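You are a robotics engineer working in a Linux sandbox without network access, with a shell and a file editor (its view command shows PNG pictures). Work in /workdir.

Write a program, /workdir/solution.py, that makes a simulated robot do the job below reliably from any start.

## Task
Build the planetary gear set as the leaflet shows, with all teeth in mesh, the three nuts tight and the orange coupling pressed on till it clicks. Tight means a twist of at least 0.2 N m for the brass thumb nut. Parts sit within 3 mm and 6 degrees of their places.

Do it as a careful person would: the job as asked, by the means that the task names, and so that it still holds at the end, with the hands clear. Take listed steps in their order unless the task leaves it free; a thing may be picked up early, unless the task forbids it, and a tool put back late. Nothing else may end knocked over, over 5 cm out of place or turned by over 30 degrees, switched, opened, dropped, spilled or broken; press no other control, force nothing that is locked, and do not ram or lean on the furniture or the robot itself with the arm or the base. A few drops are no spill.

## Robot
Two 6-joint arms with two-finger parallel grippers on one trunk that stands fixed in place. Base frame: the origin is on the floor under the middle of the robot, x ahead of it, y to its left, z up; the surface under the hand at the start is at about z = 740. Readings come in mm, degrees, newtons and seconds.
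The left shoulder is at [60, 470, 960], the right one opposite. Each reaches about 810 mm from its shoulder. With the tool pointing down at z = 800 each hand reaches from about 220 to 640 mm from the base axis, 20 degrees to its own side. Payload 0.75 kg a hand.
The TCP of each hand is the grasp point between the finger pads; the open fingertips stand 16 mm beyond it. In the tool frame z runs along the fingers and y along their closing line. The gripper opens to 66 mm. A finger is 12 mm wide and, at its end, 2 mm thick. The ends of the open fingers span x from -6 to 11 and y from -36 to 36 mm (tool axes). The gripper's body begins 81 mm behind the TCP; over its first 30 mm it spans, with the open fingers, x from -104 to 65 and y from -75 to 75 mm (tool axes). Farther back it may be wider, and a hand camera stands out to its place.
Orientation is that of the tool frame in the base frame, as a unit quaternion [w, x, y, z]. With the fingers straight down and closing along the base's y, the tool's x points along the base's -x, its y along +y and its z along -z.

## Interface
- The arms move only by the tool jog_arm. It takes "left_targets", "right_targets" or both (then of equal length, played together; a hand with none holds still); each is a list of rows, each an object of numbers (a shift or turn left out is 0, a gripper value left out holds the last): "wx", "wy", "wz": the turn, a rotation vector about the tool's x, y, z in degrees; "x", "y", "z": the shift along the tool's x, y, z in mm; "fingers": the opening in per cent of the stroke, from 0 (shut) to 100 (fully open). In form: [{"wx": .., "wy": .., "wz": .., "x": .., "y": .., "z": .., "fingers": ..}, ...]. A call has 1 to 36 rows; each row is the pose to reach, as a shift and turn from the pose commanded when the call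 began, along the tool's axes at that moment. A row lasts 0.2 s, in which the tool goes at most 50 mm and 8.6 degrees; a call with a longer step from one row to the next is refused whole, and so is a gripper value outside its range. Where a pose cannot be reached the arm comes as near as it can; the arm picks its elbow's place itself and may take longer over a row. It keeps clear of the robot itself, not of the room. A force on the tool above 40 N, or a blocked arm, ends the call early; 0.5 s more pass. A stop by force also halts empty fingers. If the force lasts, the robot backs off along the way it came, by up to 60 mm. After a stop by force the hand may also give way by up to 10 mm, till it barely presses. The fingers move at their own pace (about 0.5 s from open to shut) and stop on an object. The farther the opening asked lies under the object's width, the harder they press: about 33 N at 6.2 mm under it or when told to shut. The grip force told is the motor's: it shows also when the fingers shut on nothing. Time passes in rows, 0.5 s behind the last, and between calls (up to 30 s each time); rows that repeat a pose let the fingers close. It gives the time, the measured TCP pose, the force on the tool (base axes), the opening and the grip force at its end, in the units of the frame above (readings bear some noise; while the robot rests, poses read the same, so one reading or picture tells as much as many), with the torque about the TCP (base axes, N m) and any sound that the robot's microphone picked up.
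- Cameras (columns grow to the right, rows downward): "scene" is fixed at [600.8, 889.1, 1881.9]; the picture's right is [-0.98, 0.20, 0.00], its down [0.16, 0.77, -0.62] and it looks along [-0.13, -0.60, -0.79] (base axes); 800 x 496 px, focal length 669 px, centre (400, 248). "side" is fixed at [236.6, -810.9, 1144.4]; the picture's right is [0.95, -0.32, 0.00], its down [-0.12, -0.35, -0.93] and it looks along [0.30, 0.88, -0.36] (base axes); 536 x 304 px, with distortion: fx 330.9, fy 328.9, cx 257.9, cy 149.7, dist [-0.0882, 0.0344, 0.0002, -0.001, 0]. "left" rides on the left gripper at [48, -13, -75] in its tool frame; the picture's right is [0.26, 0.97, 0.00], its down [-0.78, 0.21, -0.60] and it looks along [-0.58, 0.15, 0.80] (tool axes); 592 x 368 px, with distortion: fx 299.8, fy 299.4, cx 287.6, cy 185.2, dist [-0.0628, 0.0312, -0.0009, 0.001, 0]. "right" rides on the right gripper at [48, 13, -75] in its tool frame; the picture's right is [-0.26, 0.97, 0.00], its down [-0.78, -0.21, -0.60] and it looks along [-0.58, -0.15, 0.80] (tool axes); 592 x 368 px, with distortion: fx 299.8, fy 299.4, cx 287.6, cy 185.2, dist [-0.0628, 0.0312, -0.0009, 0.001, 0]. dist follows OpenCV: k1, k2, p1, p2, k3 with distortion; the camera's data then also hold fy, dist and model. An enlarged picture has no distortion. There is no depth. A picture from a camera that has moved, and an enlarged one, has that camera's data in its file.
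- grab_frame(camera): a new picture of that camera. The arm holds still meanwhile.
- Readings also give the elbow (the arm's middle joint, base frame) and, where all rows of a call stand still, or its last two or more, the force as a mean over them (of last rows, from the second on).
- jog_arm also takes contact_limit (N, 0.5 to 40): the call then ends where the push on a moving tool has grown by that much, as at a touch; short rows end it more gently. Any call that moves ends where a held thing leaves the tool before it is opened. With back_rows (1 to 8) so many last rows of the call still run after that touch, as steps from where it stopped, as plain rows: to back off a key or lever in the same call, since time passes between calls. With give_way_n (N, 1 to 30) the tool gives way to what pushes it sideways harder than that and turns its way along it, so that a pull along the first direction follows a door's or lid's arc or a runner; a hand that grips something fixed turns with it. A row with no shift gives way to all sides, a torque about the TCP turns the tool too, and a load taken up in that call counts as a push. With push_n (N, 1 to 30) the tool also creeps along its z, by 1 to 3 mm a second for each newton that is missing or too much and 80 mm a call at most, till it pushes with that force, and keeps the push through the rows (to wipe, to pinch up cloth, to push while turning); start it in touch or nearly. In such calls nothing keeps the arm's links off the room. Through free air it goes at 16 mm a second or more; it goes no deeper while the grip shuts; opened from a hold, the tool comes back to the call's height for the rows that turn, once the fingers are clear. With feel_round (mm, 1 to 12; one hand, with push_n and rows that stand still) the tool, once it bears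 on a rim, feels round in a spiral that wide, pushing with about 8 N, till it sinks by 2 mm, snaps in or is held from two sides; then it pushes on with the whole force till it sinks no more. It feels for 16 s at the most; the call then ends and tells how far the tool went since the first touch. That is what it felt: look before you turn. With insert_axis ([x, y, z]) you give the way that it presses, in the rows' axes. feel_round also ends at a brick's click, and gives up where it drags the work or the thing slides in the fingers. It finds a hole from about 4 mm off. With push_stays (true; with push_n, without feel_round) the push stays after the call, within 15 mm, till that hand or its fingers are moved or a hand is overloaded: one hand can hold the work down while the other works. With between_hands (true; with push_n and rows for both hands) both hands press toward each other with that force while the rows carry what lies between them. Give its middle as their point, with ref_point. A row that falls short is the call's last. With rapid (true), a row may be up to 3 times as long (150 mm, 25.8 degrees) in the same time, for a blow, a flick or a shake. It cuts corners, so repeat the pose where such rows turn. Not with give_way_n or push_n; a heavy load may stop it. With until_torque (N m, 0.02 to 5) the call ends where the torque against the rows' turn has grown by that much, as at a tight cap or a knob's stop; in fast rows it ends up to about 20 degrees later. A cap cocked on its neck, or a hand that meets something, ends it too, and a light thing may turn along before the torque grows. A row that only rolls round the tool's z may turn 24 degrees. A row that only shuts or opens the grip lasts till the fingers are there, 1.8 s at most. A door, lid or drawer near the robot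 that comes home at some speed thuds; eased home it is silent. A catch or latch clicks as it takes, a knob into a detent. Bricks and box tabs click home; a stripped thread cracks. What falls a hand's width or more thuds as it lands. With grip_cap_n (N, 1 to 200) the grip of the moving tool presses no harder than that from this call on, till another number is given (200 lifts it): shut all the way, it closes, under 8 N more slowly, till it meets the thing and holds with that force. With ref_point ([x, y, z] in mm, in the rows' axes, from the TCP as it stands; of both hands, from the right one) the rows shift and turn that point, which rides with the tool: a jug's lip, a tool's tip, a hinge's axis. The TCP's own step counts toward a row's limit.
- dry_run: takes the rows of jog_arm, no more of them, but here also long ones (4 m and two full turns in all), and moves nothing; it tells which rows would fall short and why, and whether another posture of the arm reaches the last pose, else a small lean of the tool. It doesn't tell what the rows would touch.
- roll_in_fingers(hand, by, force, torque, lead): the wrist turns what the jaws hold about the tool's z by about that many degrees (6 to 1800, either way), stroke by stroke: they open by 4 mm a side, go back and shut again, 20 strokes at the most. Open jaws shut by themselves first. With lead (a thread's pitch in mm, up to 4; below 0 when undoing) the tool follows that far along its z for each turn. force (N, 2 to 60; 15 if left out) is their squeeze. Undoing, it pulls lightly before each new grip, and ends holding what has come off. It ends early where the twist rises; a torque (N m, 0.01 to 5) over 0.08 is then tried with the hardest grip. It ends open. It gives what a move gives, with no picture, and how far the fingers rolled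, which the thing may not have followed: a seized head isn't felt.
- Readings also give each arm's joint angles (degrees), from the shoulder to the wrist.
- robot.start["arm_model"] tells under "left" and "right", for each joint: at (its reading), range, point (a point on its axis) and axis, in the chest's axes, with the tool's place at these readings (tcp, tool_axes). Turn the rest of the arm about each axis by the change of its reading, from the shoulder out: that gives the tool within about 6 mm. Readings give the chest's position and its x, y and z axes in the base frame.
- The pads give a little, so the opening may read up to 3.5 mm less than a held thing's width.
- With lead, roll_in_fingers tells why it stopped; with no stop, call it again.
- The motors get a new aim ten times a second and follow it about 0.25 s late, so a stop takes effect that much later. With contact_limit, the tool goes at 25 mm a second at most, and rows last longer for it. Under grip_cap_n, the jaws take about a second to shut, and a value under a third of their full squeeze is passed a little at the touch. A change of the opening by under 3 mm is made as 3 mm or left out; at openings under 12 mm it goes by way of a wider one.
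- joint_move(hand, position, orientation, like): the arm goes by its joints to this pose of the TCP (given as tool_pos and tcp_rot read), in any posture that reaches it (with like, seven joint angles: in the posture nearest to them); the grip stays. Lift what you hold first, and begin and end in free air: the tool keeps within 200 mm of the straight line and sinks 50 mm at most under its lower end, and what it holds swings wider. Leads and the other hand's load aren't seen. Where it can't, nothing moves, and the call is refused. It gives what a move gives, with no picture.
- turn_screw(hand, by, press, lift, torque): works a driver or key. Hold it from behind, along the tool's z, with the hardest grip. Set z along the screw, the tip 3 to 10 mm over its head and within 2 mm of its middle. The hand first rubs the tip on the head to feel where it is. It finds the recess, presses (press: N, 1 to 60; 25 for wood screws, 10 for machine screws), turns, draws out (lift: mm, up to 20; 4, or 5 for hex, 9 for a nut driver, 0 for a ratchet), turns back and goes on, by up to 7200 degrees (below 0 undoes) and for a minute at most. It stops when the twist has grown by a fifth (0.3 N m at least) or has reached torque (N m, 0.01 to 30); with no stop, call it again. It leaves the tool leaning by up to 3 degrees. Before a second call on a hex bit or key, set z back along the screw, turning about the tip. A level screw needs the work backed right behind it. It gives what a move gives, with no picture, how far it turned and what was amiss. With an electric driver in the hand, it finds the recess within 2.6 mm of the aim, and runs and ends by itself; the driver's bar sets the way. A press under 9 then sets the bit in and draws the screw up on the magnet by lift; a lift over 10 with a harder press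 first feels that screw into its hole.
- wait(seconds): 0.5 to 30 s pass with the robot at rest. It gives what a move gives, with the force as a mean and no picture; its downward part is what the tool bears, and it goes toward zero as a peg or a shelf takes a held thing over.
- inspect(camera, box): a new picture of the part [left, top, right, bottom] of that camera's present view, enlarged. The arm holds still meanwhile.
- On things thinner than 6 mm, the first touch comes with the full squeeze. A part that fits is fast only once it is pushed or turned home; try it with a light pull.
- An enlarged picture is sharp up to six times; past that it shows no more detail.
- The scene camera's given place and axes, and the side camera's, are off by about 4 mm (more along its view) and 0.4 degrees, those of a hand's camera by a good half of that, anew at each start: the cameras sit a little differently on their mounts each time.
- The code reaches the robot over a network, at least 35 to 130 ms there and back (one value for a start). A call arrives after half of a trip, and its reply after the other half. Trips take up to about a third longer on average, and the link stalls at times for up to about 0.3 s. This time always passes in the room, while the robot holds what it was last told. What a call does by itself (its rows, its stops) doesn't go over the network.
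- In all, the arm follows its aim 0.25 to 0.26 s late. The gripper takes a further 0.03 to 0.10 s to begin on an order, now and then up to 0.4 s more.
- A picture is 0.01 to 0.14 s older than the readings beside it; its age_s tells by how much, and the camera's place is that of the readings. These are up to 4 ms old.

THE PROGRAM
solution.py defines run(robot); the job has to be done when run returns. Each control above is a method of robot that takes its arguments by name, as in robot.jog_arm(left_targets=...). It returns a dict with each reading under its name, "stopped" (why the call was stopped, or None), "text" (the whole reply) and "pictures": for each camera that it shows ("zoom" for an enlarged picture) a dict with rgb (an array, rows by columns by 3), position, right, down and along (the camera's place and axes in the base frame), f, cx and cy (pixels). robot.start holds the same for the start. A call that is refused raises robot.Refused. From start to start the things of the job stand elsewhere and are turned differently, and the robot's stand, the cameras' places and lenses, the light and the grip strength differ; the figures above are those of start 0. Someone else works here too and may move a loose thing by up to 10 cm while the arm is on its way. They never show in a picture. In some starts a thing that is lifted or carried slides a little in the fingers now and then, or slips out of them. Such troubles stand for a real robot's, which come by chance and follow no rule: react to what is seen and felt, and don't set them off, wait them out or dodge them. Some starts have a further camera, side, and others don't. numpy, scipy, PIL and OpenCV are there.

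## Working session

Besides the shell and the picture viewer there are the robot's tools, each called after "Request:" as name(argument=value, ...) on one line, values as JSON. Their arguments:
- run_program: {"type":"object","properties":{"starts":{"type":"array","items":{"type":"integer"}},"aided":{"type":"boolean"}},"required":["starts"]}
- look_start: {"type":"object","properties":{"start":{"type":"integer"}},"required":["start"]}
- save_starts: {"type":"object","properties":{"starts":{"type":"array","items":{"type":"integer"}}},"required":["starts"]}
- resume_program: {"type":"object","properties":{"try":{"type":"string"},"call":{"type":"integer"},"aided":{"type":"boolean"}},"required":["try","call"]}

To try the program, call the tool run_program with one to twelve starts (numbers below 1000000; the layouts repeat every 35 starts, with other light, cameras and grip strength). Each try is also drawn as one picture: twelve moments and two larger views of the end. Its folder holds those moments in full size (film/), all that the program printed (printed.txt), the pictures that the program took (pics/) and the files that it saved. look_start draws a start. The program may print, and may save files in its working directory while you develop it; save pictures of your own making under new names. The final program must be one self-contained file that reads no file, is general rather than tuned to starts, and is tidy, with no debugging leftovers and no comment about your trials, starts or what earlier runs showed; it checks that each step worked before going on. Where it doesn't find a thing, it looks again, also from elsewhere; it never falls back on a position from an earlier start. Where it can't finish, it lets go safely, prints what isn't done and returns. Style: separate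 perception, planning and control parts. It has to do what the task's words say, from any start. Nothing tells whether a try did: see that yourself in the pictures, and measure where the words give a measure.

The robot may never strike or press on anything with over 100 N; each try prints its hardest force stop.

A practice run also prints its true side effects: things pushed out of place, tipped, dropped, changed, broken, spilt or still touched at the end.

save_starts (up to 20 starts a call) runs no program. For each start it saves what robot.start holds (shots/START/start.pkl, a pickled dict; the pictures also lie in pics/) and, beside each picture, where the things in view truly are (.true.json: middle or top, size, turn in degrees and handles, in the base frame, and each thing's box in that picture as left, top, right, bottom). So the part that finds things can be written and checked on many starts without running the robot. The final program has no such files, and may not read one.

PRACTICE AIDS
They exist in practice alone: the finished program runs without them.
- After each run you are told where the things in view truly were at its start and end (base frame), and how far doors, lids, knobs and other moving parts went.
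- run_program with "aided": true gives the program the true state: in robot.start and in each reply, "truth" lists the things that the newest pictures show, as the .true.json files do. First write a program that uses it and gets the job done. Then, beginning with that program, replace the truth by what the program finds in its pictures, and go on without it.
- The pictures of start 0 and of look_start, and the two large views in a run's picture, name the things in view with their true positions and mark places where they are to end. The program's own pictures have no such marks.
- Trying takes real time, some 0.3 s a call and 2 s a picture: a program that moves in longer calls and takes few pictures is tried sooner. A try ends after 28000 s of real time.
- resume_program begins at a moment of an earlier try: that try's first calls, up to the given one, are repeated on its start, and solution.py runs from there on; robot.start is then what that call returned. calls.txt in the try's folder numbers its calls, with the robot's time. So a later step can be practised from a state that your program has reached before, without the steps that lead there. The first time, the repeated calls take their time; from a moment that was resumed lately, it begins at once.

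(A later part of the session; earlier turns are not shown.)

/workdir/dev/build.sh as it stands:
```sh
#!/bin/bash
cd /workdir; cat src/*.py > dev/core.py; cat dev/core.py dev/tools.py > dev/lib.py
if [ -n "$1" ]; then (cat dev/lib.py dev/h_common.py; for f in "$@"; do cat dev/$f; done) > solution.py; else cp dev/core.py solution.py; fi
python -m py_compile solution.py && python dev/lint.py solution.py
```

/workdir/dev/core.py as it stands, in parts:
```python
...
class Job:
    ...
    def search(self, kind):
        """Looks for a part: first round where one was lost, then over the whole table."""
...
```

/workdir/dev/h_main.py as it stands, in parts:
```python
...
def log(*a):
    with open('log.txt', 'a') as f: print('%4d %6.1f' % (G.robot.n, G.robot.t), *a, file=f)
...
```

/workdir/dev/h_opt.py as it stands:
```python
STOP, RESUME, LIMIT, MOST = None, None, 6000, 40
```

```bash
cd /workdir; for a in "047_start75 434" "049_start85 291" "049_start86 353" "050_start87 293" "052_start110 585" "053_start116 296"; do set -- $a; echo "== $1"; W=120 dev/lg $1 $2 $(( $2 + 27 )) 'loose|gripped|MOUNT|identify' | awk '/align/{p=1} p' | head -18; done
```

```text
== 047_start75
 448 669.1 align [-3.8 1.3 28.1 -0. 0.9 0.1] asm 0.75 n102 [-0.4 0.4 -0.5] carrier 0.61 60.6
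 449 670.5 ~off l [0.1 -2.7 4.7] [-0.02, 0.57, -1.95, -0.41, 1.0, 0.08] sag [-0.2, 0.1, 0.7, -0.5, 0.2, -0.1] True
 450 670.5 align [0.1 -2.4 31.6 -0.7 0. 0.] asm 0.81 n85 [-0.2 0.4 -0.2] carrier 0.73 61.2
 451 671.5 ~off l [-1.8 1.6 -6.8] [-0.0, 0.18, 0.75, -0.24, -0.23, -0.27] sag [-0.2, 0.1, 1.2, -0.6, 0.1, -0.2] True
 452 671.5 align [-2.4 1.8 23.3 0.3 0.7 0.2] asm 0.76 n106 [-0.4 0.3 -0.5] carrier 0.55 60.6
 454 673.1 align [1.5 -1.4 28.6 -0.4 -0.4 -0.2] asm 0.80 n84 [-0.4 0.7 -0.6] carrier 0.67 61.4
 456 674.3 align [0. 0.2 24. 0.1 -0.2 -0.2] asm 0.80 n93 [-0.6 0.9 -0.8] carrier 0.60 60.7
 457 675.8 sink 18.0 [0.1 0.4 14.4 -0. -0. -0.3] F [0.6 -0.6 2.4]
 458 677.7 sink 2.4 [0.7 0.3 5.8 -0.3 -0.3 -0.] F [-6.7 13.3 2.5]
 459 677.7 held 0.79 n64 [0. -0. 0. -0.2 -0.3 -0.]
 460 681.8 ! work 1.5 4 [1.3 6. -0.4 0.5 0.8 0.3] F [-6.2 14.3 4.4]
 461 683.1 sink 2.4 [2.6 1.6 3.7 0.1 0.2 0.1] F [-8.9 18.2 0.9]
== 049_start85
 301 436.4 align [-0.8 -0.1 29.9 0.3 0.2 0.1] asm 0.69 n154 [0.4 -0.4 -0.1] carrier 0.59 58.1
 303 437.3 align [-1. 0.9 29. 0. 0.1 0.2] asm 0.70 n153 [0.4 -0.5 -0.3] carrier 0.58 58.0
 305 438.4 align [0.1 1.7 29.1 0.3 -0.2 -0.2] asm 0.69 n154 [0.2 -0.5 -0.1] carrier 0.60 58.1
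 307 439.4 align [1.5 2. 29.7 0.2 -0.6 0.4] asm 0.69 n154 [0.3 -0.3 0.1] carrier 0.59 58.1
 309 440.5 align [1.1 1.8 29.4 -0.1 -0.4 0.5] asm 0.70 n156 [0.2 -0.4 -0.2] carrier 0.58 58.0
 310 442.3 sink 18.0 [2. -1.6 22.8 0.2 -0.3 -0.1] F [0.3 0.4 8.3]
 311 442.3 held 0.65 n74 [0.1 -0. -0.1 0. 0.1 0.]
 312 446.4 ! work 1.5 4 [-7.9 2. 12.4 -0.4 1.6 0.4] F [2.9 -0.6 0.]
 313 447.9 sink 18.0 [-2.9 2.1 16.7 0. 0.4 -0.1] F [0.7 0.1 -5.3]
 314 449.9 sink 4.7 [-2.4 1.6 4.9 0.2 0.3 -0.] F [1.4 0. 3.6]
 315 451.4 sink -3.0 [-0.1 1.6 -0.8 0.3 -0.2 0.] F [-5.3 3.9 9.]
== 049_start86
 364 577.9 align [-1.9 -1.4 24.1 -0. 0.9 -0.2] asm 0.81 n74 [0.1 -0.2 -0.1] carrier 0.71 56.7
 366 579.5 align [-0.6 0.2 27.9 0. 0.6 -0.] asm 0.88 n70 [0.3 -0.1 0.1] carrier 0.72 56.5
 367 581.3 sink 18.0 [2.2 0.9 22.2 0.2 -0.5 -0.1] F [12.4 -18.6 -1.6]
 368 581.3 held 0.71 n70 [-0.5 -0.3 0.4 -0.1 0.3 -0.]
 369 585.5 ! work 1.5 4 [-9.1 4.3 0.7 -0.7 2. 0.6] F [2.4 0.9 -1.6]
 370 588.2 sink 18.0 [2.8 0.6 21.3 0. -0.6 -0.] F [11.2 -17.2 -3.7]
 371 588.2 held 0.83 n71 [0.1 0.1 0.3 1.1 -2. -0.2]
 372 592.4 ! work 3.0 6 [-8.7 -0.6 5.1 -0.9 2.3 0.] F [-11.4 16. 1.2]
 373 594.6 sink 18.0 [1.3 1.3 20. 0.1 -0.5 -0.1] F [0.7 -1.2 -5.2]
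 374 596.6 sink 8.0 [0.2 0.3 5.8 -0. -0.3 -0.1] F [5.2 -6.2 1.9]
 375 598.3 sink -3.0 [3.1 0.9 2. 0.2 -0.9 -0.] F [-3.6 6.7 1.9]
 376 598.3 held 0.67 n35 [0.2 0.1 -0.2 -0.8 2.8 0.]
 377 602.5 ! work 1.5 4 [-1.8 -0.3 -0.8 -0.1 0.5 -0.1] F [-7.2 10.3 4.2]
 378 603.5 sink -3.0 [1.7 0.9 0.2 0.2 -0.5 -0.] F [0.9 -2.1 3.4]
== 050_start87
 303 456.9 align [1.5 0. 32.2 0.6 -1. -0.1] asm 0.80 n128 [-0. -0.2 -0.1] carrier 0.73 59.1
 305 458.1 align [-1.2 0.2 29.3 -0.1 0. 0.1] asm 0.79 n124 [0.1 -0.1 -0.2] carrier 0.72 59.3
 307 459.2 align [-0. 1.5 28.4 0.2 0.1 0.1] asm 0.79 n122 [0.1 -0.1 -0.2] carrier 0.72 59.0
 309 460.2 align [0.4 1.2 26.9 0.3 -0.1 -0.3] asm 0.79 n121 [-0.1 -0.2 -0.1] carrier 0.71 59.1
 311 461.2 align [-1.1 -0.7 25. -0.1 0.2 -0.2] asm 0.78 n123 [-0.1 -0.7 -0.] carrier 0.74 59.0
 312 462.7 sink 18.0 [2.8 1.2 23.2 0.3 -0.7 -0.2] F [-1.4 -0.2 9.1]
 313 462.7 held 0.87 n69 [-0.7 -0.3 1. -0.2 0.7 0.]
 314 466.7 ! work 1.5 4 [1.3 0. 22.9 -0.1 -0.3 -0.5] F [2.9 2.1 6.8]
 315 467.9 sink 18.0 [4.1 1.5 22.9 0.4 -1. -0.2] F [4. 3.5 9.6]
 316 467.9 held 0.90 n68 [0.2 0.1 -0.4 0.3 -0.2 0.]
 317 471.9 ! work 3.0 6 [-2.2 -1.7 21.4 -0.3 0.4 -0.2] F [-3. -2.5 11.6]
 318 473.1 sink 18.0 [2.6 1.3 22.5 0.3 -0.5 -0.4] F [-5.5 -6. 5.3]
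 319 474.6 sink 14.5 [5.3 2.7 21.8 0.7 -1.2 0.] F [4. 2.7 11.7]
 320 474.6 held 0.88 n66 [0.2 0.1 0. 0.6 -1. 0.]
== 052_start110
 596 951.4 align [1.8 0. 32.6 1.4 -1.3 -0.3] asm 0.66 n142 [-0. 0. -0.3] carrier 0.65 51.3
 598 952.9 align [1.5 -0.1 32.3 0.2 -0.3 -0.2] asm 0.68 n141 [-0. -0.3 -0.2] carrier 0.62 51.3
 600 954.0 align [1.5 0.2 32.3 0.1 -0.3 -0.] asm 0.68 n138 [-0.1 -0.2 -0.2] carrier 0.62 51.5
 602 955.2 align [0.6 1.4 31.4 0.3 -0.1 0.2] asm 0.67 n140 [0. -0.1 -0.5] carrier 0.33 52.0
 604 956.5 align [-0.4 1.8 30.8 0.1 0.1 -0.] asm 0.63 n144 [-0. -0. -0.2] carrier 0.32 52.6
 605 958.8 sink 18.0 [-3.6 4. 21.2 0.5 -0. 0.5] F [3.3 5.2 7.5]
 606 958.8 held 0.82 n68 [-0.1 0. 0.1 0.1 0.2 -0.]
 607 961.0 sink 9.1 [-0.7 5.3 18.7 1.3 -0.4 0.] F [3.6 5.2 13.5]
 608 961.0 held 0.67 n67 [-0. 0.2 0.1 0.8 0.6 -0.]
 609 965.1 ! work 1.5 4 [-5.2 -1. 16.4 -0.4 0.3 0.2] F [-3. -2.5 8.1]
 610 966.7 sink 9.1 [-1.4 2. 16.4 0.6 -0.1 0.1] F [-3. -2.9 13.6]
 611 966.7 held 0.74 n73 [-0.6 1.1 2.4 11.5 0.5 0.2]
 612 971.1 ! work 3.0 6 [-5.5 -2.3 18. -0.7 0.6 -0.1] F [-9.1 -11.1 10.9]
== 053_start116
 308 432.9 align [-0.7 -0.9 33.3 0.5 -0.8 -0.3] asm 0.75 n154 [-0. 0.2 -0.1] carrier 0.67 59.0
 310 434.5 align [-1.5 0.3 28.5 0.1 0.2 -0.2] asm 0.74 n155 [-0.5 0. -0.6] carrier 0.67 58.9
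 312 435.6 align [-1.7 0.2 26.9 0.2 0.4 0.] asm 0.74 n149 [-0.1 0.1 -0.] carrier 0.69 59.0
 314 436.7 align [-0.5 -0.3 26.1 -0.1 -0. -0.3] asm 0.74 n148 [0.6 -0.2 0.1] carrier 0.67 59.0
 315 438.4 sink 18.0 [-0.7 0.6 17.5 0.1 -0. 0.3] F [-6.5 4.1 2.4]
 316 440.4 sink 5.5 [0.3 0.4 6.4 0. 0.1 0.1] F [-1.1 0.6 4.6]
 317 442.0 sink -3.0 [2.3 -1.7 3.8 -0.4 -0.4 0.3] F [-1.3 1.1 10.9]
 318 442.0 held 0.57 n75 [-2.7 1. 2.7 2.8 9.4 1.7]
 319 446.4 ! work 1.5 4 [-3.5 -0.4 4.4 0.1 0.6 -0.1] F [-1.2 0.6 8.7]
 320 448.0 sink -3.0 [1.1 -2.7 3.8 -0.3 -0.3 0.] F [-10.5 5. 13.8]
 321 448.0 held 0.65 n35 [2.2 -0.5 -2.1 1.8 -2.8 -1.]
```

```bash
cd /workdir; cat src/i_plan.py
```

```text
# ======================================================================== planning

Grasp = collections.namedtuple('Grasp', 'cost heading lean side')
Plan = collections.namedtuple('Plan', 'cost action arm thing grasp goal blockers ground', defaults=((), None))
LEANS = (0, 6, 12, 18, 24, 30, 36, 41, 44, 47, 50, 53)
MOST_LOAD = 11.3                                    # N m; the shoulder lifts little more than this
TIGHTNESS = {7.0: 0.0, 4.0: 0.3, 2.0: 1.2, 0.7: 4.0, 0.0: math.inf}
WALLS = {HOUSING: 51.0, RING: 49.9}                 # what is too wide for the gripper is taken by its wall
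EXTRA_MOVE = 3.0                                    # the cost of carrying a part once more
BUILT = np.vstack([kind.shape.crown[::3] + UP * kind.seat for kind in (HOUSING, COVER, SUN)]
                  + [NUT.shape.crown[::2] + [*stud, NUT.seat] for stud in STUDS])       # the finished set's outline


def cheapest(plans):
    return min((plan for plan in plans if plan and plan.cost < math.inf), key=lambda plan: plan.cost, default=None)


def reach_of(side, point):
    return np.linalg.norm((point - SHOULDERS[side])[..., :2], axis=-1)


def viewpoint(model, point, distance, lean=0.0, swing=0.0, roll=0.0, bank=0.0):
    """A pose of the tool, as near to the wish as the arm allows, whose camera sees a point over the fingertips."""
    heading = bearing_of(point - SHOULDERS[model.side])
    for farther, more, share in itertools.product((0, 40, 80, 140), range(0, 48 - int(lean), 4), (1.0, 0.7, 0.4)):
        slant = about_x(bank * share) @ about_y(-lean - more)
        rotation = about_z(heading + swing * share) @ slant @ DOWN @ about_z(roll * share)
        eye = point - rotation @ unit([-0.36, 0, 0.93]) * (distance + farther)
        tool = pose(rotation, eye - rotation @ MOUNTS[model.side][:3, 3])
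        if model.reaches(tool) and model.joints_for(tool)[2] > 26 and tool[2, 3] > TABLE + 115 and tool[0, 3] < 590:
            return tool
    return None


def survey_views(model, distance):
    """Poses from which an arm's camera looks down on its share of the table."""
    sign = np.sign(SHOULDERS[model.side][1])
    aims = [SHOULDERS[model.side] * [1, 1, 0] + polar(radius, sign * angle, TABLE)
            for radius in range(300, 800, 70) for angle in range(-70, 21, 10)]
    views = [viewpoint(model, aim, distance, -12, swing) for aim in aims if aim[0] > 250 for swing in (-35, 0, 35)]
    return [view for view in views if view is not None]


def grasp_pose(kind, placed, heading, lean, side=0):
    """The tool's pose that holds a part at this pose; side tells which side of a wide part's wall is held."""
    rotation, slant, pinch, tips = leaning(heading, lean), math.radians(lean), Gripper.PINCH, kind.grip[1]
    droop = 3 * math.cos(slant) + 5 * math.sin(slant)                  # of the fingertips' corner under the pinch
    if Thing(kind, placed).toppled:
        spot = np.maximum(apply(placed, UP * (tips + 5.5)), [-math.inf, -math.inf, TABLE + 1.5 + droop])
        return pose(rotation, spot - rotation @ pinch)
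    if kind is NUT:                                 # it is turned on the wrist's axis, and carried by its upper half
        pinch, tips = (pinch, tips + lean / 8.5) if lean else (pinch * [0, 1, 1], tips)
    spot = polar(side * WALLS.get(kind, 0), heading + 90, tips + droop)
    tilt = aligning(UP, placed[:3, 2])
    return pose(tilt @ rotation, placed[:3, 3] + tilt @ (spot - rotation @ pinch))


def strain(model, tool, rise, weight):
    """How awkward it is for an arm to take a weight up and down by rise over this pose."""
    poses = tool, shifted(tool, UP * rise)
    if not all(model.reaches(each) for each in poses):
        return math.inf
    joints = np.array([model.joints_for(each) for each in poses])
    load = max(shoulder_load(model.side, each, weight) for each in joints)
    if load > MOST_LOAD:
        return math.inf
    return ((max(0.0, load - MOST_LOAD + 0.9) / 0.5) ** 2 + (max(0.0, 40 - joints[:, 2].min()) / 11) ** 2
            + (joints[0, 5] / 70) ** 2 + max(0.0, 30 - joints[:, 4].min()) / 10)


def grasp_cost(model, kind, placed, grasp, rise, spare, obstacles, weight):
    tool = grasp_pose(kind, placed, *grasp[1:])
    cost = strain(model, tool, rise, weight)
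    if cost < math.inf:
        cost += TIGHTNESS[Gripper(min(kind.grip[0] + spare, STROKE)).clearance(tool, obstacles)]
    return cost


def obstacles_round(bench, thing, placed, turning=False):
    """What the gripper must miss when it holds a thing at this pose, with what stands out on that thing itself."""
    points = np.vstack([bench.obstacles(thing), bench.table.clutter])
    points = points[np.linalg.norm(points[:, :2] - placed[:2, 3], axis=1) < 200]
    if (thing.kind in WALLS or thing.toppled) and not turning:
        crown, held = thing.kind.shape.crown, WALLS.get(thing.kind, 0) + thing.kind.grip[0] / 2
        stands_out = np.linalg.norm(crown[:, :2], axis=1) > held + 1 + 4 * thing.toppled
        points = np.vstack([points, apply(placed, crown[stands_out])])
    return points


def grasps(model, thing, lean, obstacles, weight):
    """The ways to take a thing with this lean, best first."""
    ahead, wide = bearing_of(thing.position - SHOULDERS[model.side]), thing.kind in WALLS
    angles = np.arange(-105, 106, 7.5 if wide else 15)
    if thing.toppled and tilt_of(thing.pose) < 170:  # the fingers must close across its axis
        angles = wrap(bearing_of(thing.pose[:3, 2]) - ahead + np.array([0, 180]))
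    ways = [Grasp(0.0, ahead + angle, lean, side) for angle in angles for side in ((1, -1) if wide else (0,))]

    def cost(way):
        failed = sum(side == model.side and abs(wrap(heading - way.heading)) < 12 for side, heading in thing.failures)
        return lean / 8 + 0.7 * failed + grasp_cost(model, thing.kind, thing.pose, way, 20, 12, obstacles, weight)

    return sorted(way for way in (way._replace(cost=cost(way)) for way in ways) if way.cost < math.inf)


def plan_move(arms, bench, thing, goals, mounting, leans=LEANS):
    """The best way for one of the arms to take a thing and set it at one of the goals; None if there is none."""
    kind, best = thing.kind, Plan(math.inf, 'mount' if mounting else 'carry', None, thing, None, None)
    rise = kind.catches[0] + 5 if mounting else 25
    here = obstacles_round(bench, thing, thing.pose)
    there = [obstacles_round(bench, thing, goal, not mounting) for goal in goals]
    for lean, arm in itertools.product(leans, arms):
        reach = max(reach_of(arm.side, thing.position), min(reach_of(arm.side, goal[:3, 3]) for goal in goals))
        if lean / 8 >= best.cost or reach > 810:
            continue
        takes = grasps(arm.model, thing, lean, here, kind.weight)
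        for goal, obstacles in zip(goals, there) if takes else ():
            ahead = bearing_of(goal[:3, 3] - SHOULDERS[arm.side])
            coarseness = mounting * (max(0.0, reach_of(arm.side, goal[:3, 3]) - 575) / 25) ** 2     # of a stretched arm
            if kind.period and mounting:
                swing = yaw_of(goal) - yaw_of(thing.pose)
                options = [(take, ahead + wrap(take.heading + swing - ahead, kind.period) + extra)
                           for take in takes for extra in (0, -kind.period, kind.period)]
            else:
                options = [(takes[0], ahead + angle) for angle in range(-105, 106, 15)]
            for take, heading in options:
                cost = take.cost + coarseness
                if cost < best.cost and abs(heading - ahead) < 110:
                    give = take._replace(heading=heading)
                    cost += grasp_cost(arm.model, kind, goal, give, rise, 6, obstacles, kind.weight)
                    if cost < best.cost:
                        placed = upright(goal[:3, 3], yaw_of(thing.pose) + heading - take.heading)
                        best = best._replace(cost=cost, arm=arm, grasp=take, goal=placed)
    return cheapest([best])


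def plan_mounting(arms, bench, thing):
    """The best way to take a part straight to its place."""
    return plan_move(arms, bench, thing, bench.slots(thing.kind), True, (0,) if thing.kind is NUT else LEANS)


def price_of(blockers):
    return sum(EXTRA_MOVE * max(1.0, blocker.kind.weight / 2) for blocker in blockers)


def with_blockers(plan, movable, *later):
    """The plan with those of the movable parts that are in its way or in that of the later plans."""
    moves, kind = [plan, *later], plan.thing.kind
    tools = [grasp_pose(kind, move.thing.pose, *move.grasp[1:]) for move in moves]
    tools += [move.goal @ inverse(move.thing.pose) @ tool for move, tool in zip(moves, tools)]
    gripper, landing = Gripper(min(kind.grip[0] + 12, STROKE)), apply(plan.goal, kind.shape.crown)
    blockers = [other for other in movable if min(gripper.clearance(tool, other.crown) for tool in tools) < 2
                or plan.action == 'carry' and gaps_to(landing, other.crown).min() < 10]
    swept = np.vstack([apply(tool, Gripper.UNDERSIDE * share) for tool in tools for share in np.linspace(0.2, 1, 5)])
    tallest = max([other.kind.height for other in blockers], default=0)
    ground = np.vstack([landing, swept[swept[:, 2] < TABLE + 25 + tallest]])
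    return plan._replace(cost=plan.cost + price_of(blockers), blockers=blockers, ground=ground)


def free_spots(bench, thing, costs_of, count, keep_off=()):
    """A few places on the table, well apart, with room for this thing and the fingers; the cheapest first."""
    radius = 0.8 * thing.kind.radius if thing.kind.period else thing.kind.radius
    spots = TableMap.CELLS[::2, ::2][bench.table.room[::2, ::2] > min(0.6 * radius + 24, 47)]
    middles = [other.position for other in bench.things if other is not thing]
    taken = np.vstack([bench.obstacles(thing), bench.table.clutter, middles, *keep_off])
    gaps = cKDTree(taken[:, :2]).query(spots[:, :2])[0] - thing.kind.radius
    cramped = (np.maximum(0, 45 - gaps) / 18) ** 2 + (np.maximum(0, 285 - spots[:, 0]) / 22) ** 2
    costs = np.where((gaps > 10) & (spots[:, 0] > 245), costs_of(spots) + cramped, math.inf)
    chosen = []
    while len(chosen) < count and len(spots) and costs.min() < math.inf:
        chosen.append(spots[costs.argmin()])
        costs[np.linalg.norm(spots - chosen[-1], axis=1) < 30] = math.inf
    return chosen


def stretch(side, kind, points):
    """A rough cost of handling a kind of part at these points."""
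    reach = reach_of(side, points)
    return (np.maximum(0, reach - 570 + 18 * kind.weight) / 35) ** 2 + (np.maximum(0, 300 - reach) / 35) ** 2


def plan_relay(arms, builder, bench, thing, movable=()):
    """The best way to bring a part to where the builder takes it well; the movable parts may have to make way."""
    others = [other for other in bench.things if other is not thing and other not in movable]
    cleared, plans = bench.imagine(others + [thing]), []
    for arm in [arm for arm in arms if reach_of(arm.side, thing.position) < 810]:
        def costs_of(spots):
            least = min(reach_of(arm.side, thing.position) - 120, 640)
            crowding = sum(price_of([other]) * (np.linalg.norm(spots - other.position, axis=1)
                                                < other.kind.radius + thing.kind.radius + 15) for other in movable)
            return (stretch(builder.side, thing.kind, spots) + stretch(arm.side, thing.kind, spots) + crowding
                    + (np.maximum(0, least - reach_of(arm.side, spots)) / 60) ** 2)

        for spot in free_spots(cleared, thing, costs_of, 4):
            first = plan_move([arm], cleared, thing, [upright(spot)], False)
            moved = first and Thing(thing.kind, first.goal)
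            if second := first and plan_mounting([builder], bench.imagine(others + [moved]), moved):
                plans.append(with_blockers(first._replace(cost=first.cost + second.cost + EXTRA_MOVE), movable, second))
    return cheapest(plans)


def handover_spots(builder, bench):
    """The places at which both arms can lift the ring gear, if it is on the other arm's side."""
    spots = TableMap.CELLS[::2, ::2][bench.table.room[::2, ::2] > 55]
    needed = any(ring.position[1] * SHOULDERS[builder.side][1] < 0 for ring in bench.loose(RING))
    return spots[needed & (np.maximum(reach_of('left', spots), reach_of('right', spots)) < 575)]


def handover_cost(gaps):
    """The cost of leaving only these gaps round the places at which the ring gear can be handed over."""
    return (np.maximum(0, RING.radius + 24 - gaps.max(-1)) / 5) ** 2 if gaps.size else 0.0


def plan_clearing(arms, builder, bench, thing, ground):
    """The best way to carry a part off some ground."""
    plans, handovers = [], handover_spots(builder, bench)
    for arm in [arm for arm in arms if reach_of(arm.side, thing.position) < 810]:
        def costs_of(spots):
            gaps = np.linalg.norm(spots[:, None] - handovers, axis=2) - thing.kind.radius
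            crowding = handover_cost(np.minimum(gaps, gaps_to(bench.housing.crown, handovers)))
            return (stretch(arm.side, thing.kind, spots) + np.linalg.norm(spots - thing.position, axis=1) / 400
                    + np.minimum(stretch(builder.side, thing.kind, spots), EXTRA_MOVE)
                    + np.minimum(crowding, 2 * EXTRA_MOVE) * (thing.kind is not RING))

        for spot in free_spots(bench, thing, costs_of, 3, [ground, [thing.position]]):
            if plan := plan_move([arm], bench, thing, [upright(spot)], False):
                plans.append(plan._replace(cost=plan.cost + costs_of(spot[None])[0]))
    return cheapest(plans)


def resting_place(model, bench, thing, hold, rotation):
    """A free place on the table, and its cost, for the part in an arm's fingers to rest tilted like this."""
    def costs_of(spots):
        return stretch(model.side, thing.kind, spots) + np.linalg.norm(spots - thing.position, axis=1) / 200

    def cost(placed):
        tool = placed @ inverse(hold)
        total = strain(model, tool, 25, kind.weight) + costs_of(placed[None, :3, 3])[0]
        if total == math.inf:
            return total
        obstacles = obstacles_round(bench, thing, placed, turning=True)
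        if tilt_of(placed) > 60:                    # it has yet to be turned up from there
            later = Grasp(0.0, bearing_of(-placed[:3, 2]), 47, 0)
            total += min(grasp_cost(model, kind, placed, later, 20, 20, obstacles, kind.weight), 20)
        return total + TIGHTNESS[Gripper(kind.grip[0] + 10).clearance(tool, obstacles)]

    kind, spots = thing.kind, free_spots(bench, thing, costs_of, 10)
    places = [kind.resting(about_z(yaw) @ rotation, spot) for spot in spots for yaw in range(0, 360, 15)]
    return min(((cost(place), place) for place in places), key=lambda choice: choice[0], default=(math.inf, None))


def plan_righting(arms, bench, thing):
    """The best way to turn a toppled part up by a quarter turn at most, or else to lay it where that can be done."""
    obstacles, tilt, plans = obstacles_round(bench, thing, thing.pose), tilt_of(thing.pose), []
    for arm, lean in itertools.product(arms, LEANS):
        takes = grasps(arm.model, thing, lean, obstacles, thing.kind.weight)[:2]
        for take, way in itertools.product(takes, (1, -1, 0)):
            swing = way * min(tilt, 90.0)
            rotation = turn(polar(swing, take.heading + 90)) @ thing.pose[:3, :3]
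            cost = take.cost + tilt_of(rotation) / 4
            least = min((plan.cost for plan in plans), default=math.inf)
            if abs(lean - swing) < 55 and tilt_of(rotation) < tilt + 1 and cost < least:
                hold = inverse(grasp_pose(thing.kind, thing.pose, *take[1:])) @ thing.pose
                extra, goal = resting_place(arm.model, bench, thing, hold, rotation)
                plans.append(Plan(cost + extra, 'carry', arm, thing, take, goal))
    return cheapest(plans)


def housing_cost(side, placed):
    """How badly the housing stands for the arm that is to build in it."""
    farthest = reach_of(side, apply(placed, [[*stud, 0] for stud in STUDS])).max()
    return math.inf if farthest > 582 else (max(0.0, farthest - 545) / 14) ** 2


def plan_drag(arm, bench, thing, cost_at, extra_cost):
    """The best way to draw a thing over the table toward an arm, with the parts that must make way first."""
    inward = bearing_of(SHOULDERS[arm.side] - thing.position)
    rim = thing.crown[ConvexHull(thing.crown[:, :2]).vertices]
    others = [(other, other.crown, gaps_to(rim, other.crown).min()) for other in bench.things if other is not thing
              and (not other.mounted or other is bench.housing) and other.gap_to(thing.position) < 420]
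    around = obstacles_round(bench, thing, thing.pose)
    takes = [take for lean in LEANS for take in grasps(arm.model, thing, lean, around, 0.0)]
    plans = []
    for angle in range(-36, 37, 6) if takes else ():
        skews = [abs(wrap(take.heading + 90 * take.side - inward - angle)) * abs(take.side) for take in takes]
        cost, skew, take = min((take.cost + (skew / extra_cost) ** 2, skew, take) for take, skew in zip(takes, skews))
        for distance in range(20, 250, 10):
            shift = polar(distance, inward + angle)
            goal = shifted(thing.pose, shift)
            if not arm.model.reaches(grasp_pose(thing.kind, goal, *take[1:])):
                break
            overhang = max(0.0, 45 - bench.table.room_at(apply(goal, 0.7 * thing.kind.bounds)).min()) / 15
            total = cost + cost_at(goal) + distance / 60 + (angle / 25) ** 2 + overhang ** 2
            if total == math.inf or overhang >= 3 or total > min((plan.cost for plan in plans), default=math.inf):
                continue
            margin, blockers = 9 + skew * thing.kind.radius / 400, []
            for other, crown, gap in others:
                passing, final = gaps_to(np.vstack([rim, rim + shift]), crown).min(), gaps_to(rim + shift, crown).min()
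                if passing < min(margin, gap - 0.5) or other.kind in LEAFLET and final < min(margin + 8, gap):
                    blockers.append(other)
            if all(other in bench.movable() for other in blockers):
                widened = apply(thing.pose, thing.kind.shape.crown[::2] * (1 + margin / 55))
                ground = np.vstack([widened + shift * share for share in np.linspace(0, 1, 5)])
                plans.append(Plan(total + price_of(blockers), 'drag', arm, thing, take, goal, blockers, ground))
    return cheapest(plans)


def ways_to_take(arms, bench, thing):
    """Poses of the tool that could take a part if the housing and the other parts were out of the way."""
    fixed = bench.imagine([other for other in bench.things if other.kind is PARTS_BLOCK])
    obstacles = obstacles_round(fixed, thing, thing.pose)
    return [grasp_pose(thing.kind, thing.pose, *way[1:]) for lean in LEANS for arm in arms
            for way in grasps(arm.model, thing, lean, obstacles, thing.kind.weight)]


def far_parts(arms, bench):
    """The parts near the housing that only a leaning hand reaches, each with the ways to take it."""
    return {thing: ways_to_take(arms, bench, thing) for thing in bench.loose()
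            if thing.kind is not RING and thing.gap_to(bench.housing.position) < 260
            and min(reach_of(arm.side, thing.position) for arm in arms) > 590}


def shut_in(far, placed):
    """Those of the far parts that the gear set keeps the hands from, once it is built at this place."""
    built = apply(placed, BUILT)
    return [thing for thing, tools in far.items()
            if tools and all(Gripper(thing.kind.grip[0] + 12).clearance(tool, built) < 4 for tool in tools)]


def plan_fetching(arms, builder, bench):
    """The best way to get a part from behind the housing while that can still be done."""
    return cheapest(plan_clearing(arms, builder, bench, thing, thing.crown)
                    for thing in shut_in(far_parts(arms, bench), bench.housing.pose) if not bench.in_housing(thing))


def plan_housing(arms, builder, bench):
    """What it takes to make an arm the builder: a drag of the housing, which may be none, and its cost."""
    def cost_at(placed):
        cost = housing_cost(builder.side, placed)
        if cost < math.inf:
            plate = apply(placed, HOUSING.shape.hulls[-1])
            cost += 15 * len(shut_in(far, placed)) + handover_cost(gaps_to(plate, handovers))
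        return cost

    housing, handovers, far = bench.housing, handover_spots(builder, bench), far_parts(arms, bench)
    stay = Plan(cost_at(housing.pose), None, builder, housing, None, housing.pose)
    return cheapest([stay, plan_drag(builder, bench, housing, lambda goal: 2 + cost_at(goal), 22)])


def choose_builder(arms, bench):
    def cost(arm):
        plan = plan_housing(arms, arm, bench)
        fetching = sum(min(stretch(arm.side, thing.kind, thing.position), EXTRA_MOVE) for thing in bench.loose())
        return fetching + (plan.cost if plan else 100 + reach_of(arm.side, bench.housing.position))

    return min(arms, key=cost)


def plan_slide(arms, builder, bench, thing):
    """The best way to draw a part that is too far to be lifted well toward one of the arms."""
    def cost_at(arm, goal):
        return stretch(arm.side, thing.kind, goal[:3, 3]) + 15 * (arm is not builder)

    if min(stretch(arm.side, thing.kind, thing.position) for arm in arms) < 5:
        return None
    return cheapest(plan_drag(arm, bench, thing, functools.partial(cost_at, arm), 60) for arm in arms)


def plan_rake(arms, bench, thing):
    """The best way to draw the carrier top nearer with a fingertip in one of its holes."""
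    obstacles, plans = obstacles_round(bench, thing, thing.pose), []
    for arm, hole, lean in itertools.product(arms, PIN_HOLES, LEANS):
        handle = Thing(TOP_HOLE, thing.pose @ pose(position=[*hole, 0]))
        for take in grasps(arm.model, handle, lean, obstacles, 0.0):
            goal = shifted(handle.pose, polar(-45, take.heading))
            cost = take.cost + grasp_cost(arm.model, TOP_HOLE, goal, take, 20, 12, obstacles, 0.0)
            ground = np.vstack([thing.crown, apply(goal, TOP_HOLE.bounds * 2)])
            blockers = [other for other in bench.things
                        if other is not thing and gaps_to(ground, other.crown).min() < 4]
            if all(other in bench.movable() for other in blockers):
                grasp = take._replace(side=hole)
                plans.append(Plan(cost + price_of(blockers), 'rake', arm, thing, grasp, goal, blockers, ground))
    return cheapest(plans)


def plan_part(arms, builder, bench, things):
    """The next step toward mounting one of these like parts; detours are weighed only if simpler ways are awkward."""
    plan = cheapest(plan_mounting(arms, bench, thing) for thing in things)
    things = [plan.thing] if plan else things
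    if not plan and things[0].kind is RING and (slide := plan_slide(arms, builder, bench, things[0])):
        return slide
    if not plan or plan.cost > EXTRA_MOVE + 2:
        plan = cheapest([plan] + [plan_relay(arms, builder, bench, thing) for thing in things])
    for thing in things if not plan or plan.cost > 3 * EXTRA_MOVE else ():
        movable = [other for other in bench.movable() if other is not thing]
        straight = plan_mounting(arms, bench.imagine([other for other in bench.things if other not in movable]), thing)
        plan = cheapest([plan, straight and with_blockers(straight, movable),
                         plan_relay(arms, builder, bench, thing, movable)])
    plan = plan or cheapest(plan_slide(arms, builder, bench, thing) for thing in things)
    return plan or (plan_rake(arms, bench, things[0]) if things[0].kind is CARRIER_TOP else None)


def first_step(arms, builder, bench, plan, depth=2):
    """The plan itself, or the first step toward getting a part out of its way."""
    if not plan or not plan.blockers:
        return plan
    step = cheapest(plan_clearing(arms, builder, bench, blocker, plan.ground) for blocker in plan.blockers)
    if step or not depth:
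        return step
    slide = cheapest(plan_slide(arms, builder, bench, blocker) for blocker in plan.blockers)
    return first_step(arms, builder, bench, slide, depth - 1)


def next_step(planner, arms, builder, bench, *arguments):
    """The first step of the planner's best plan whose way can be cleared; None if there is none."""
    bench.stuck = []
    while plan := planner(arms, builder, bench, *arguments):
        if step := first_step(arms, builder, bench, plan):
            return step
        bench.stuck += plan.blockers
    return None


def within_reach(model, tool, weight=0.0):
    """The pose itself, or one nearer to the shoulder, farther from the trunk or tipped down, as the arm needs."""
    inward = unit((SHOULDERS[model.side] - tool[:3, 3]) * [1, 1, 0])
    for _ in range(60):
        joints = model.joints_for(tool)
        if joints[2] > 22 and shoulder_load(model.side, joints, weight) < MOST_LOAD + 0.2:
            break
        tool = shifted(tool, 3 * inward)
    return model.bent(shifted(tool, [max(0.0, -trunk_gap(chain(model.side, joints)[0])), 0, 0]), 11)


def hover_pose(model, tool, rise, obstacles):
    """A pose at least rise over the tool's, at which the fingers can open all the way."""
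    for extra in range(0, 120, 10):
        hover = within_reach(model, shifted(tool, UP * (rise + extra)))
        if Gripper(STROKE).clearance(hover, obstacles) >= 7:
            break
    return hover


def least_height(tool, load, obstacles):
    """How high the tool must be for the points of load, given in its frame, to pass over the obstacles."""
    points = apply(tool, load)
    under = np.linalg.norm(points[:, None, :2] - obstacles[:, :2], axis=2) < 48
    tops = np.where(under, obstacles[:, 2], TABLE).max(1, initial=TABLE + 10)
    return tool[2, 3] + np.max(tops + 18 - points[:, 2])


def route(model, start, goal, bench, held, hold):
    """A path from start to goal, over the things on the table and in front of what stands behind them."""
    load, weight = Gripper.UNDERSIDE, held.kind.weight if held else 0.0
    if held:
        load = np.vstack([load, apply(hold, held.kind.bounds - UP * held.kind.sway)])
    leave, arrive, clutter = start, goal, bench.table.clutter
    if len(clutter):
        width = 60 + (2 * held.kind.radius if held else 0)
        gaps, nearest = cKDTree(clutter[:, :2]).query(np.linspace(start[:2, 3], goal[:2, 3], 25))
        if gaps.min() < min(width + 30, gaps[0] - 5, gaps[-1] - 5):
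            front = clutter[nearest, 0].min() - width
            leave, arrive = (shifted(end, [min(0.0, front - end[0, 3]), 0, 0]) for end in (start, goal))
    first, last = model.joints_for(leave), model.joints_for(arrive)
    count = math.ceil(max(np.max(np.abs(last - first) / [4, 4, 5, 5, 5, 6]),
                          np.linalg.norm(arrive[:3, 3] - leave[:3, 3]) / 28)) + 1
    across = [pose(model.tool(first + (last - first) * share)[:3, :3], leave[:3, 3] + (arrive - leave)[:3, 3] * share)
              for share in 0.5 - 0.5 * np.cos(np.pi * np.arange(1, count + 1) / count)]
    level = between(start, leave) + across + between(arrive, goal)
    obstacles = bench.obstacles(held)[::3]
    floor = max(least_height(within_reach(model, tool, weight), load, obstacles) for tool in [start] + level)
    up, *level = (within_reach(model, shifted(tool, UP * max(0.0, floor - tool[2, 3])), weight)
                  for tool in [start] + level)
    near = between(goal, level[-1], 5.0)[0]
    return between(start, up, 22) + level + between(level[-1], near, 18) + between(near, goal, 2.0)
```

```bash
cd /workdir; cat > /tmp/st2.py <<'E'
import glob,re,collections,numpy as np
def vec(s): return [float(x) for x in s.split()]
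for name,low in (('bronze bush','18.0'),('planet gear','16.0'),('planet gear','8.4')):
    rows=[]
    for f in sorted(glob.glob('runs/04[6-9]_*/log.txt')+glob.glob('runs/05*/log.txt')):
        if '053_start125' in f or '049_start86' in f: continue
        cur=False; al=None
        for l in open(f):
            if re.search(r' (MOUNT|CARRY|DRAG|SEARCH|RELAY) ',l): cur='MOUNT' in l and name in l; first=True
            elif cur:
                m=re.search(r'align \[(.*?)\]',l)
                if m: al=vec(m[1])
                m=re.search(r'sink +'+low+r' \[(.*?)\] F \[(.*?)\]',l)
                if m and first and al: first=False; rows.append((f[5:-8],l.split()[0],al,vec(m[1]),vec(m[2])))
    print(name,low,len(rows))
    h=np.array([r[3][2] for r in rows])-float(low); F=np.array([r[4][2] for r in rows])
    print(' h pct',np.percentile(h,[5,50,90,95]).round(1),'F',np.percentile(F,[5,50,90,95]).round(1),'xy',np.percentile([np.hypot(*r[3][:2]) for r in rows],[50,90,97]).round(1))
    for r in rows:
        if r[3][2]-float(low)>2.0: print('   ',r[0],r[1],r[2][:3],r[3][:3],r[4])
E
python /tmp/st2.py; sed -n 1,60p dev/mk.sh; ls runs/053_start125/ck | head -30 | tr '\n' ' '
```

```text
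bronze bush 18.0 199
 h pct [-1.7  0.1  1.1  1.3] F [2.3 3.2 4.  4.3] xy [0.7 1.4 2.1]
    049_start85 310 [1.1, 1.8, 29.4] [2.0, -1.6, 22.8] [0.3, 0.4, 8.3]
    050_start87 312 [-1.1, -0.7, 25.0] [2.8, 1.2, 23.2] [-1.4, -0.2, 9.1]
    052_start110 605 [-0.4, 1.8, 30.8] [-3.6, 4.0, 21.2] [3.3, 5.2, 7.5]
planet gear 16.0 195
 h pct [-1.   0.1  1.1  1.3] F [1.9 2.9 3.7 4.2] xy [0.7 1.3 1.7]
    047_start97 448 [0.7, 0.4, 25.5] [0.6, 0.7, 18.1] [1.0, -0.6, 3.4]
    050_start98 640 [-0.2, 0.2, 25.4] [-0.2, 0.6, 18.1] [0.8, 0.9, 3.6]
planet gear 8.4 195
 h pct [-1.4  0.2  1.8  5.1] F [1.6 2.7 3.7 7.7] xy [0.7 1.6 2.3]
    046_start60 412 [-0.1, -0.1, 29.4] [2.2, -0.1, 12.5] [1.9, -2.0, 2.6]
    046_start60 456 [-0.4, 1.8, 25.8] [0.6, 1.5, 13.9] [-1.4, -1.9, 10.5]
    046_start61 603 [-0.7, -1.5, 25.0] [-0.6, 2.3, 14.0] [-0.9, -1.0, 9.6]
    047_start70 341 [0.5, 0.2, 24.8] [0.1, -0.9, 10.9] [1.1, -0.9, 2.9]
    047_start79 287 [-0.0, 0.5, 26.6] [0.4, -0.6, 14.6] [-2.6, 1.0, 12.1]
    049_start129 352 [1.0, -0.3, 26.6] [1.0, -0.1, 10.9] [-0.7, 0.2, 2.8]
    049_start81 337 [-0.8, 0.1, 29.9] [3.1, -0.6, 14.5] [0.7, -0.5, 11.0]
    049_start85 417 [0.3, 0.6, 23.1] [1.2, -1.6, 15.3] [-4.4, 2.2, 10.2]
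    050_start91 745 [-0.0, 1.1, 25.0] [-0.1, -1.6, 15.3] [2.6, -1.0, 12.4]
    050_start98 597 [-0.5, 0.0, 27.2] [-0.6, 0.7, 14.1] [-0.3, -0.6, 9.9]
    050_start99 461 [0.9, -0.3, 29.1] [2.5, 1.5, 13.4] [-1.3, 0.3, 5.6]
    050_start99 508 [0.1, -1.2, 25.0] [0.7, -3.3, 15.0] [1.3, -2.7, 14.9]
    052_start111 379 [-0.7, -0.5, 25.4] [0.0, 0.2, 10.5] [2.1, -1.7, 2.7]
    053_start115 414 [-0.7, -0.3, 25.8] [1.1, 0.1, 14.5] [-1.9, 1.7, 10.6]
    053_start119 292 [-0.4, -0.5, 23.9] [0.8, 0.4, 14.7] [-2.1, 2.4, 9.9]
    053_start122 479 [0.5, 0.7, 27.6] [-0.2, 0.2, 10.7] [0.5, 0.2, 1.3]
#!/bin/bash
# mk.sh STOP RESUME ; env LIMIT (real s), MOST (mishaps)
cd /workdir; echo "STOP, RESUME, LIMIT, MOST = ${1:-None}, ${2:-None}, ${LIMIT:-1500}, ${MOST:-4}" > dev/h_opt.py; dev/build.sh h_state.py h_opt.py h_main.py $3
0077.pkl 0092.pkl 0106.pkl 0128.pkl 0145.pkl 0165.pkl 0185.pkl 0207.pkl 0228.pkl 0258.pkl 0397.pkl 0436.pkl 0472.pkl 0510.pkl 0546.pkl 0585.pkl 0711.pkl 0740.pkl 0867.pkl 
```

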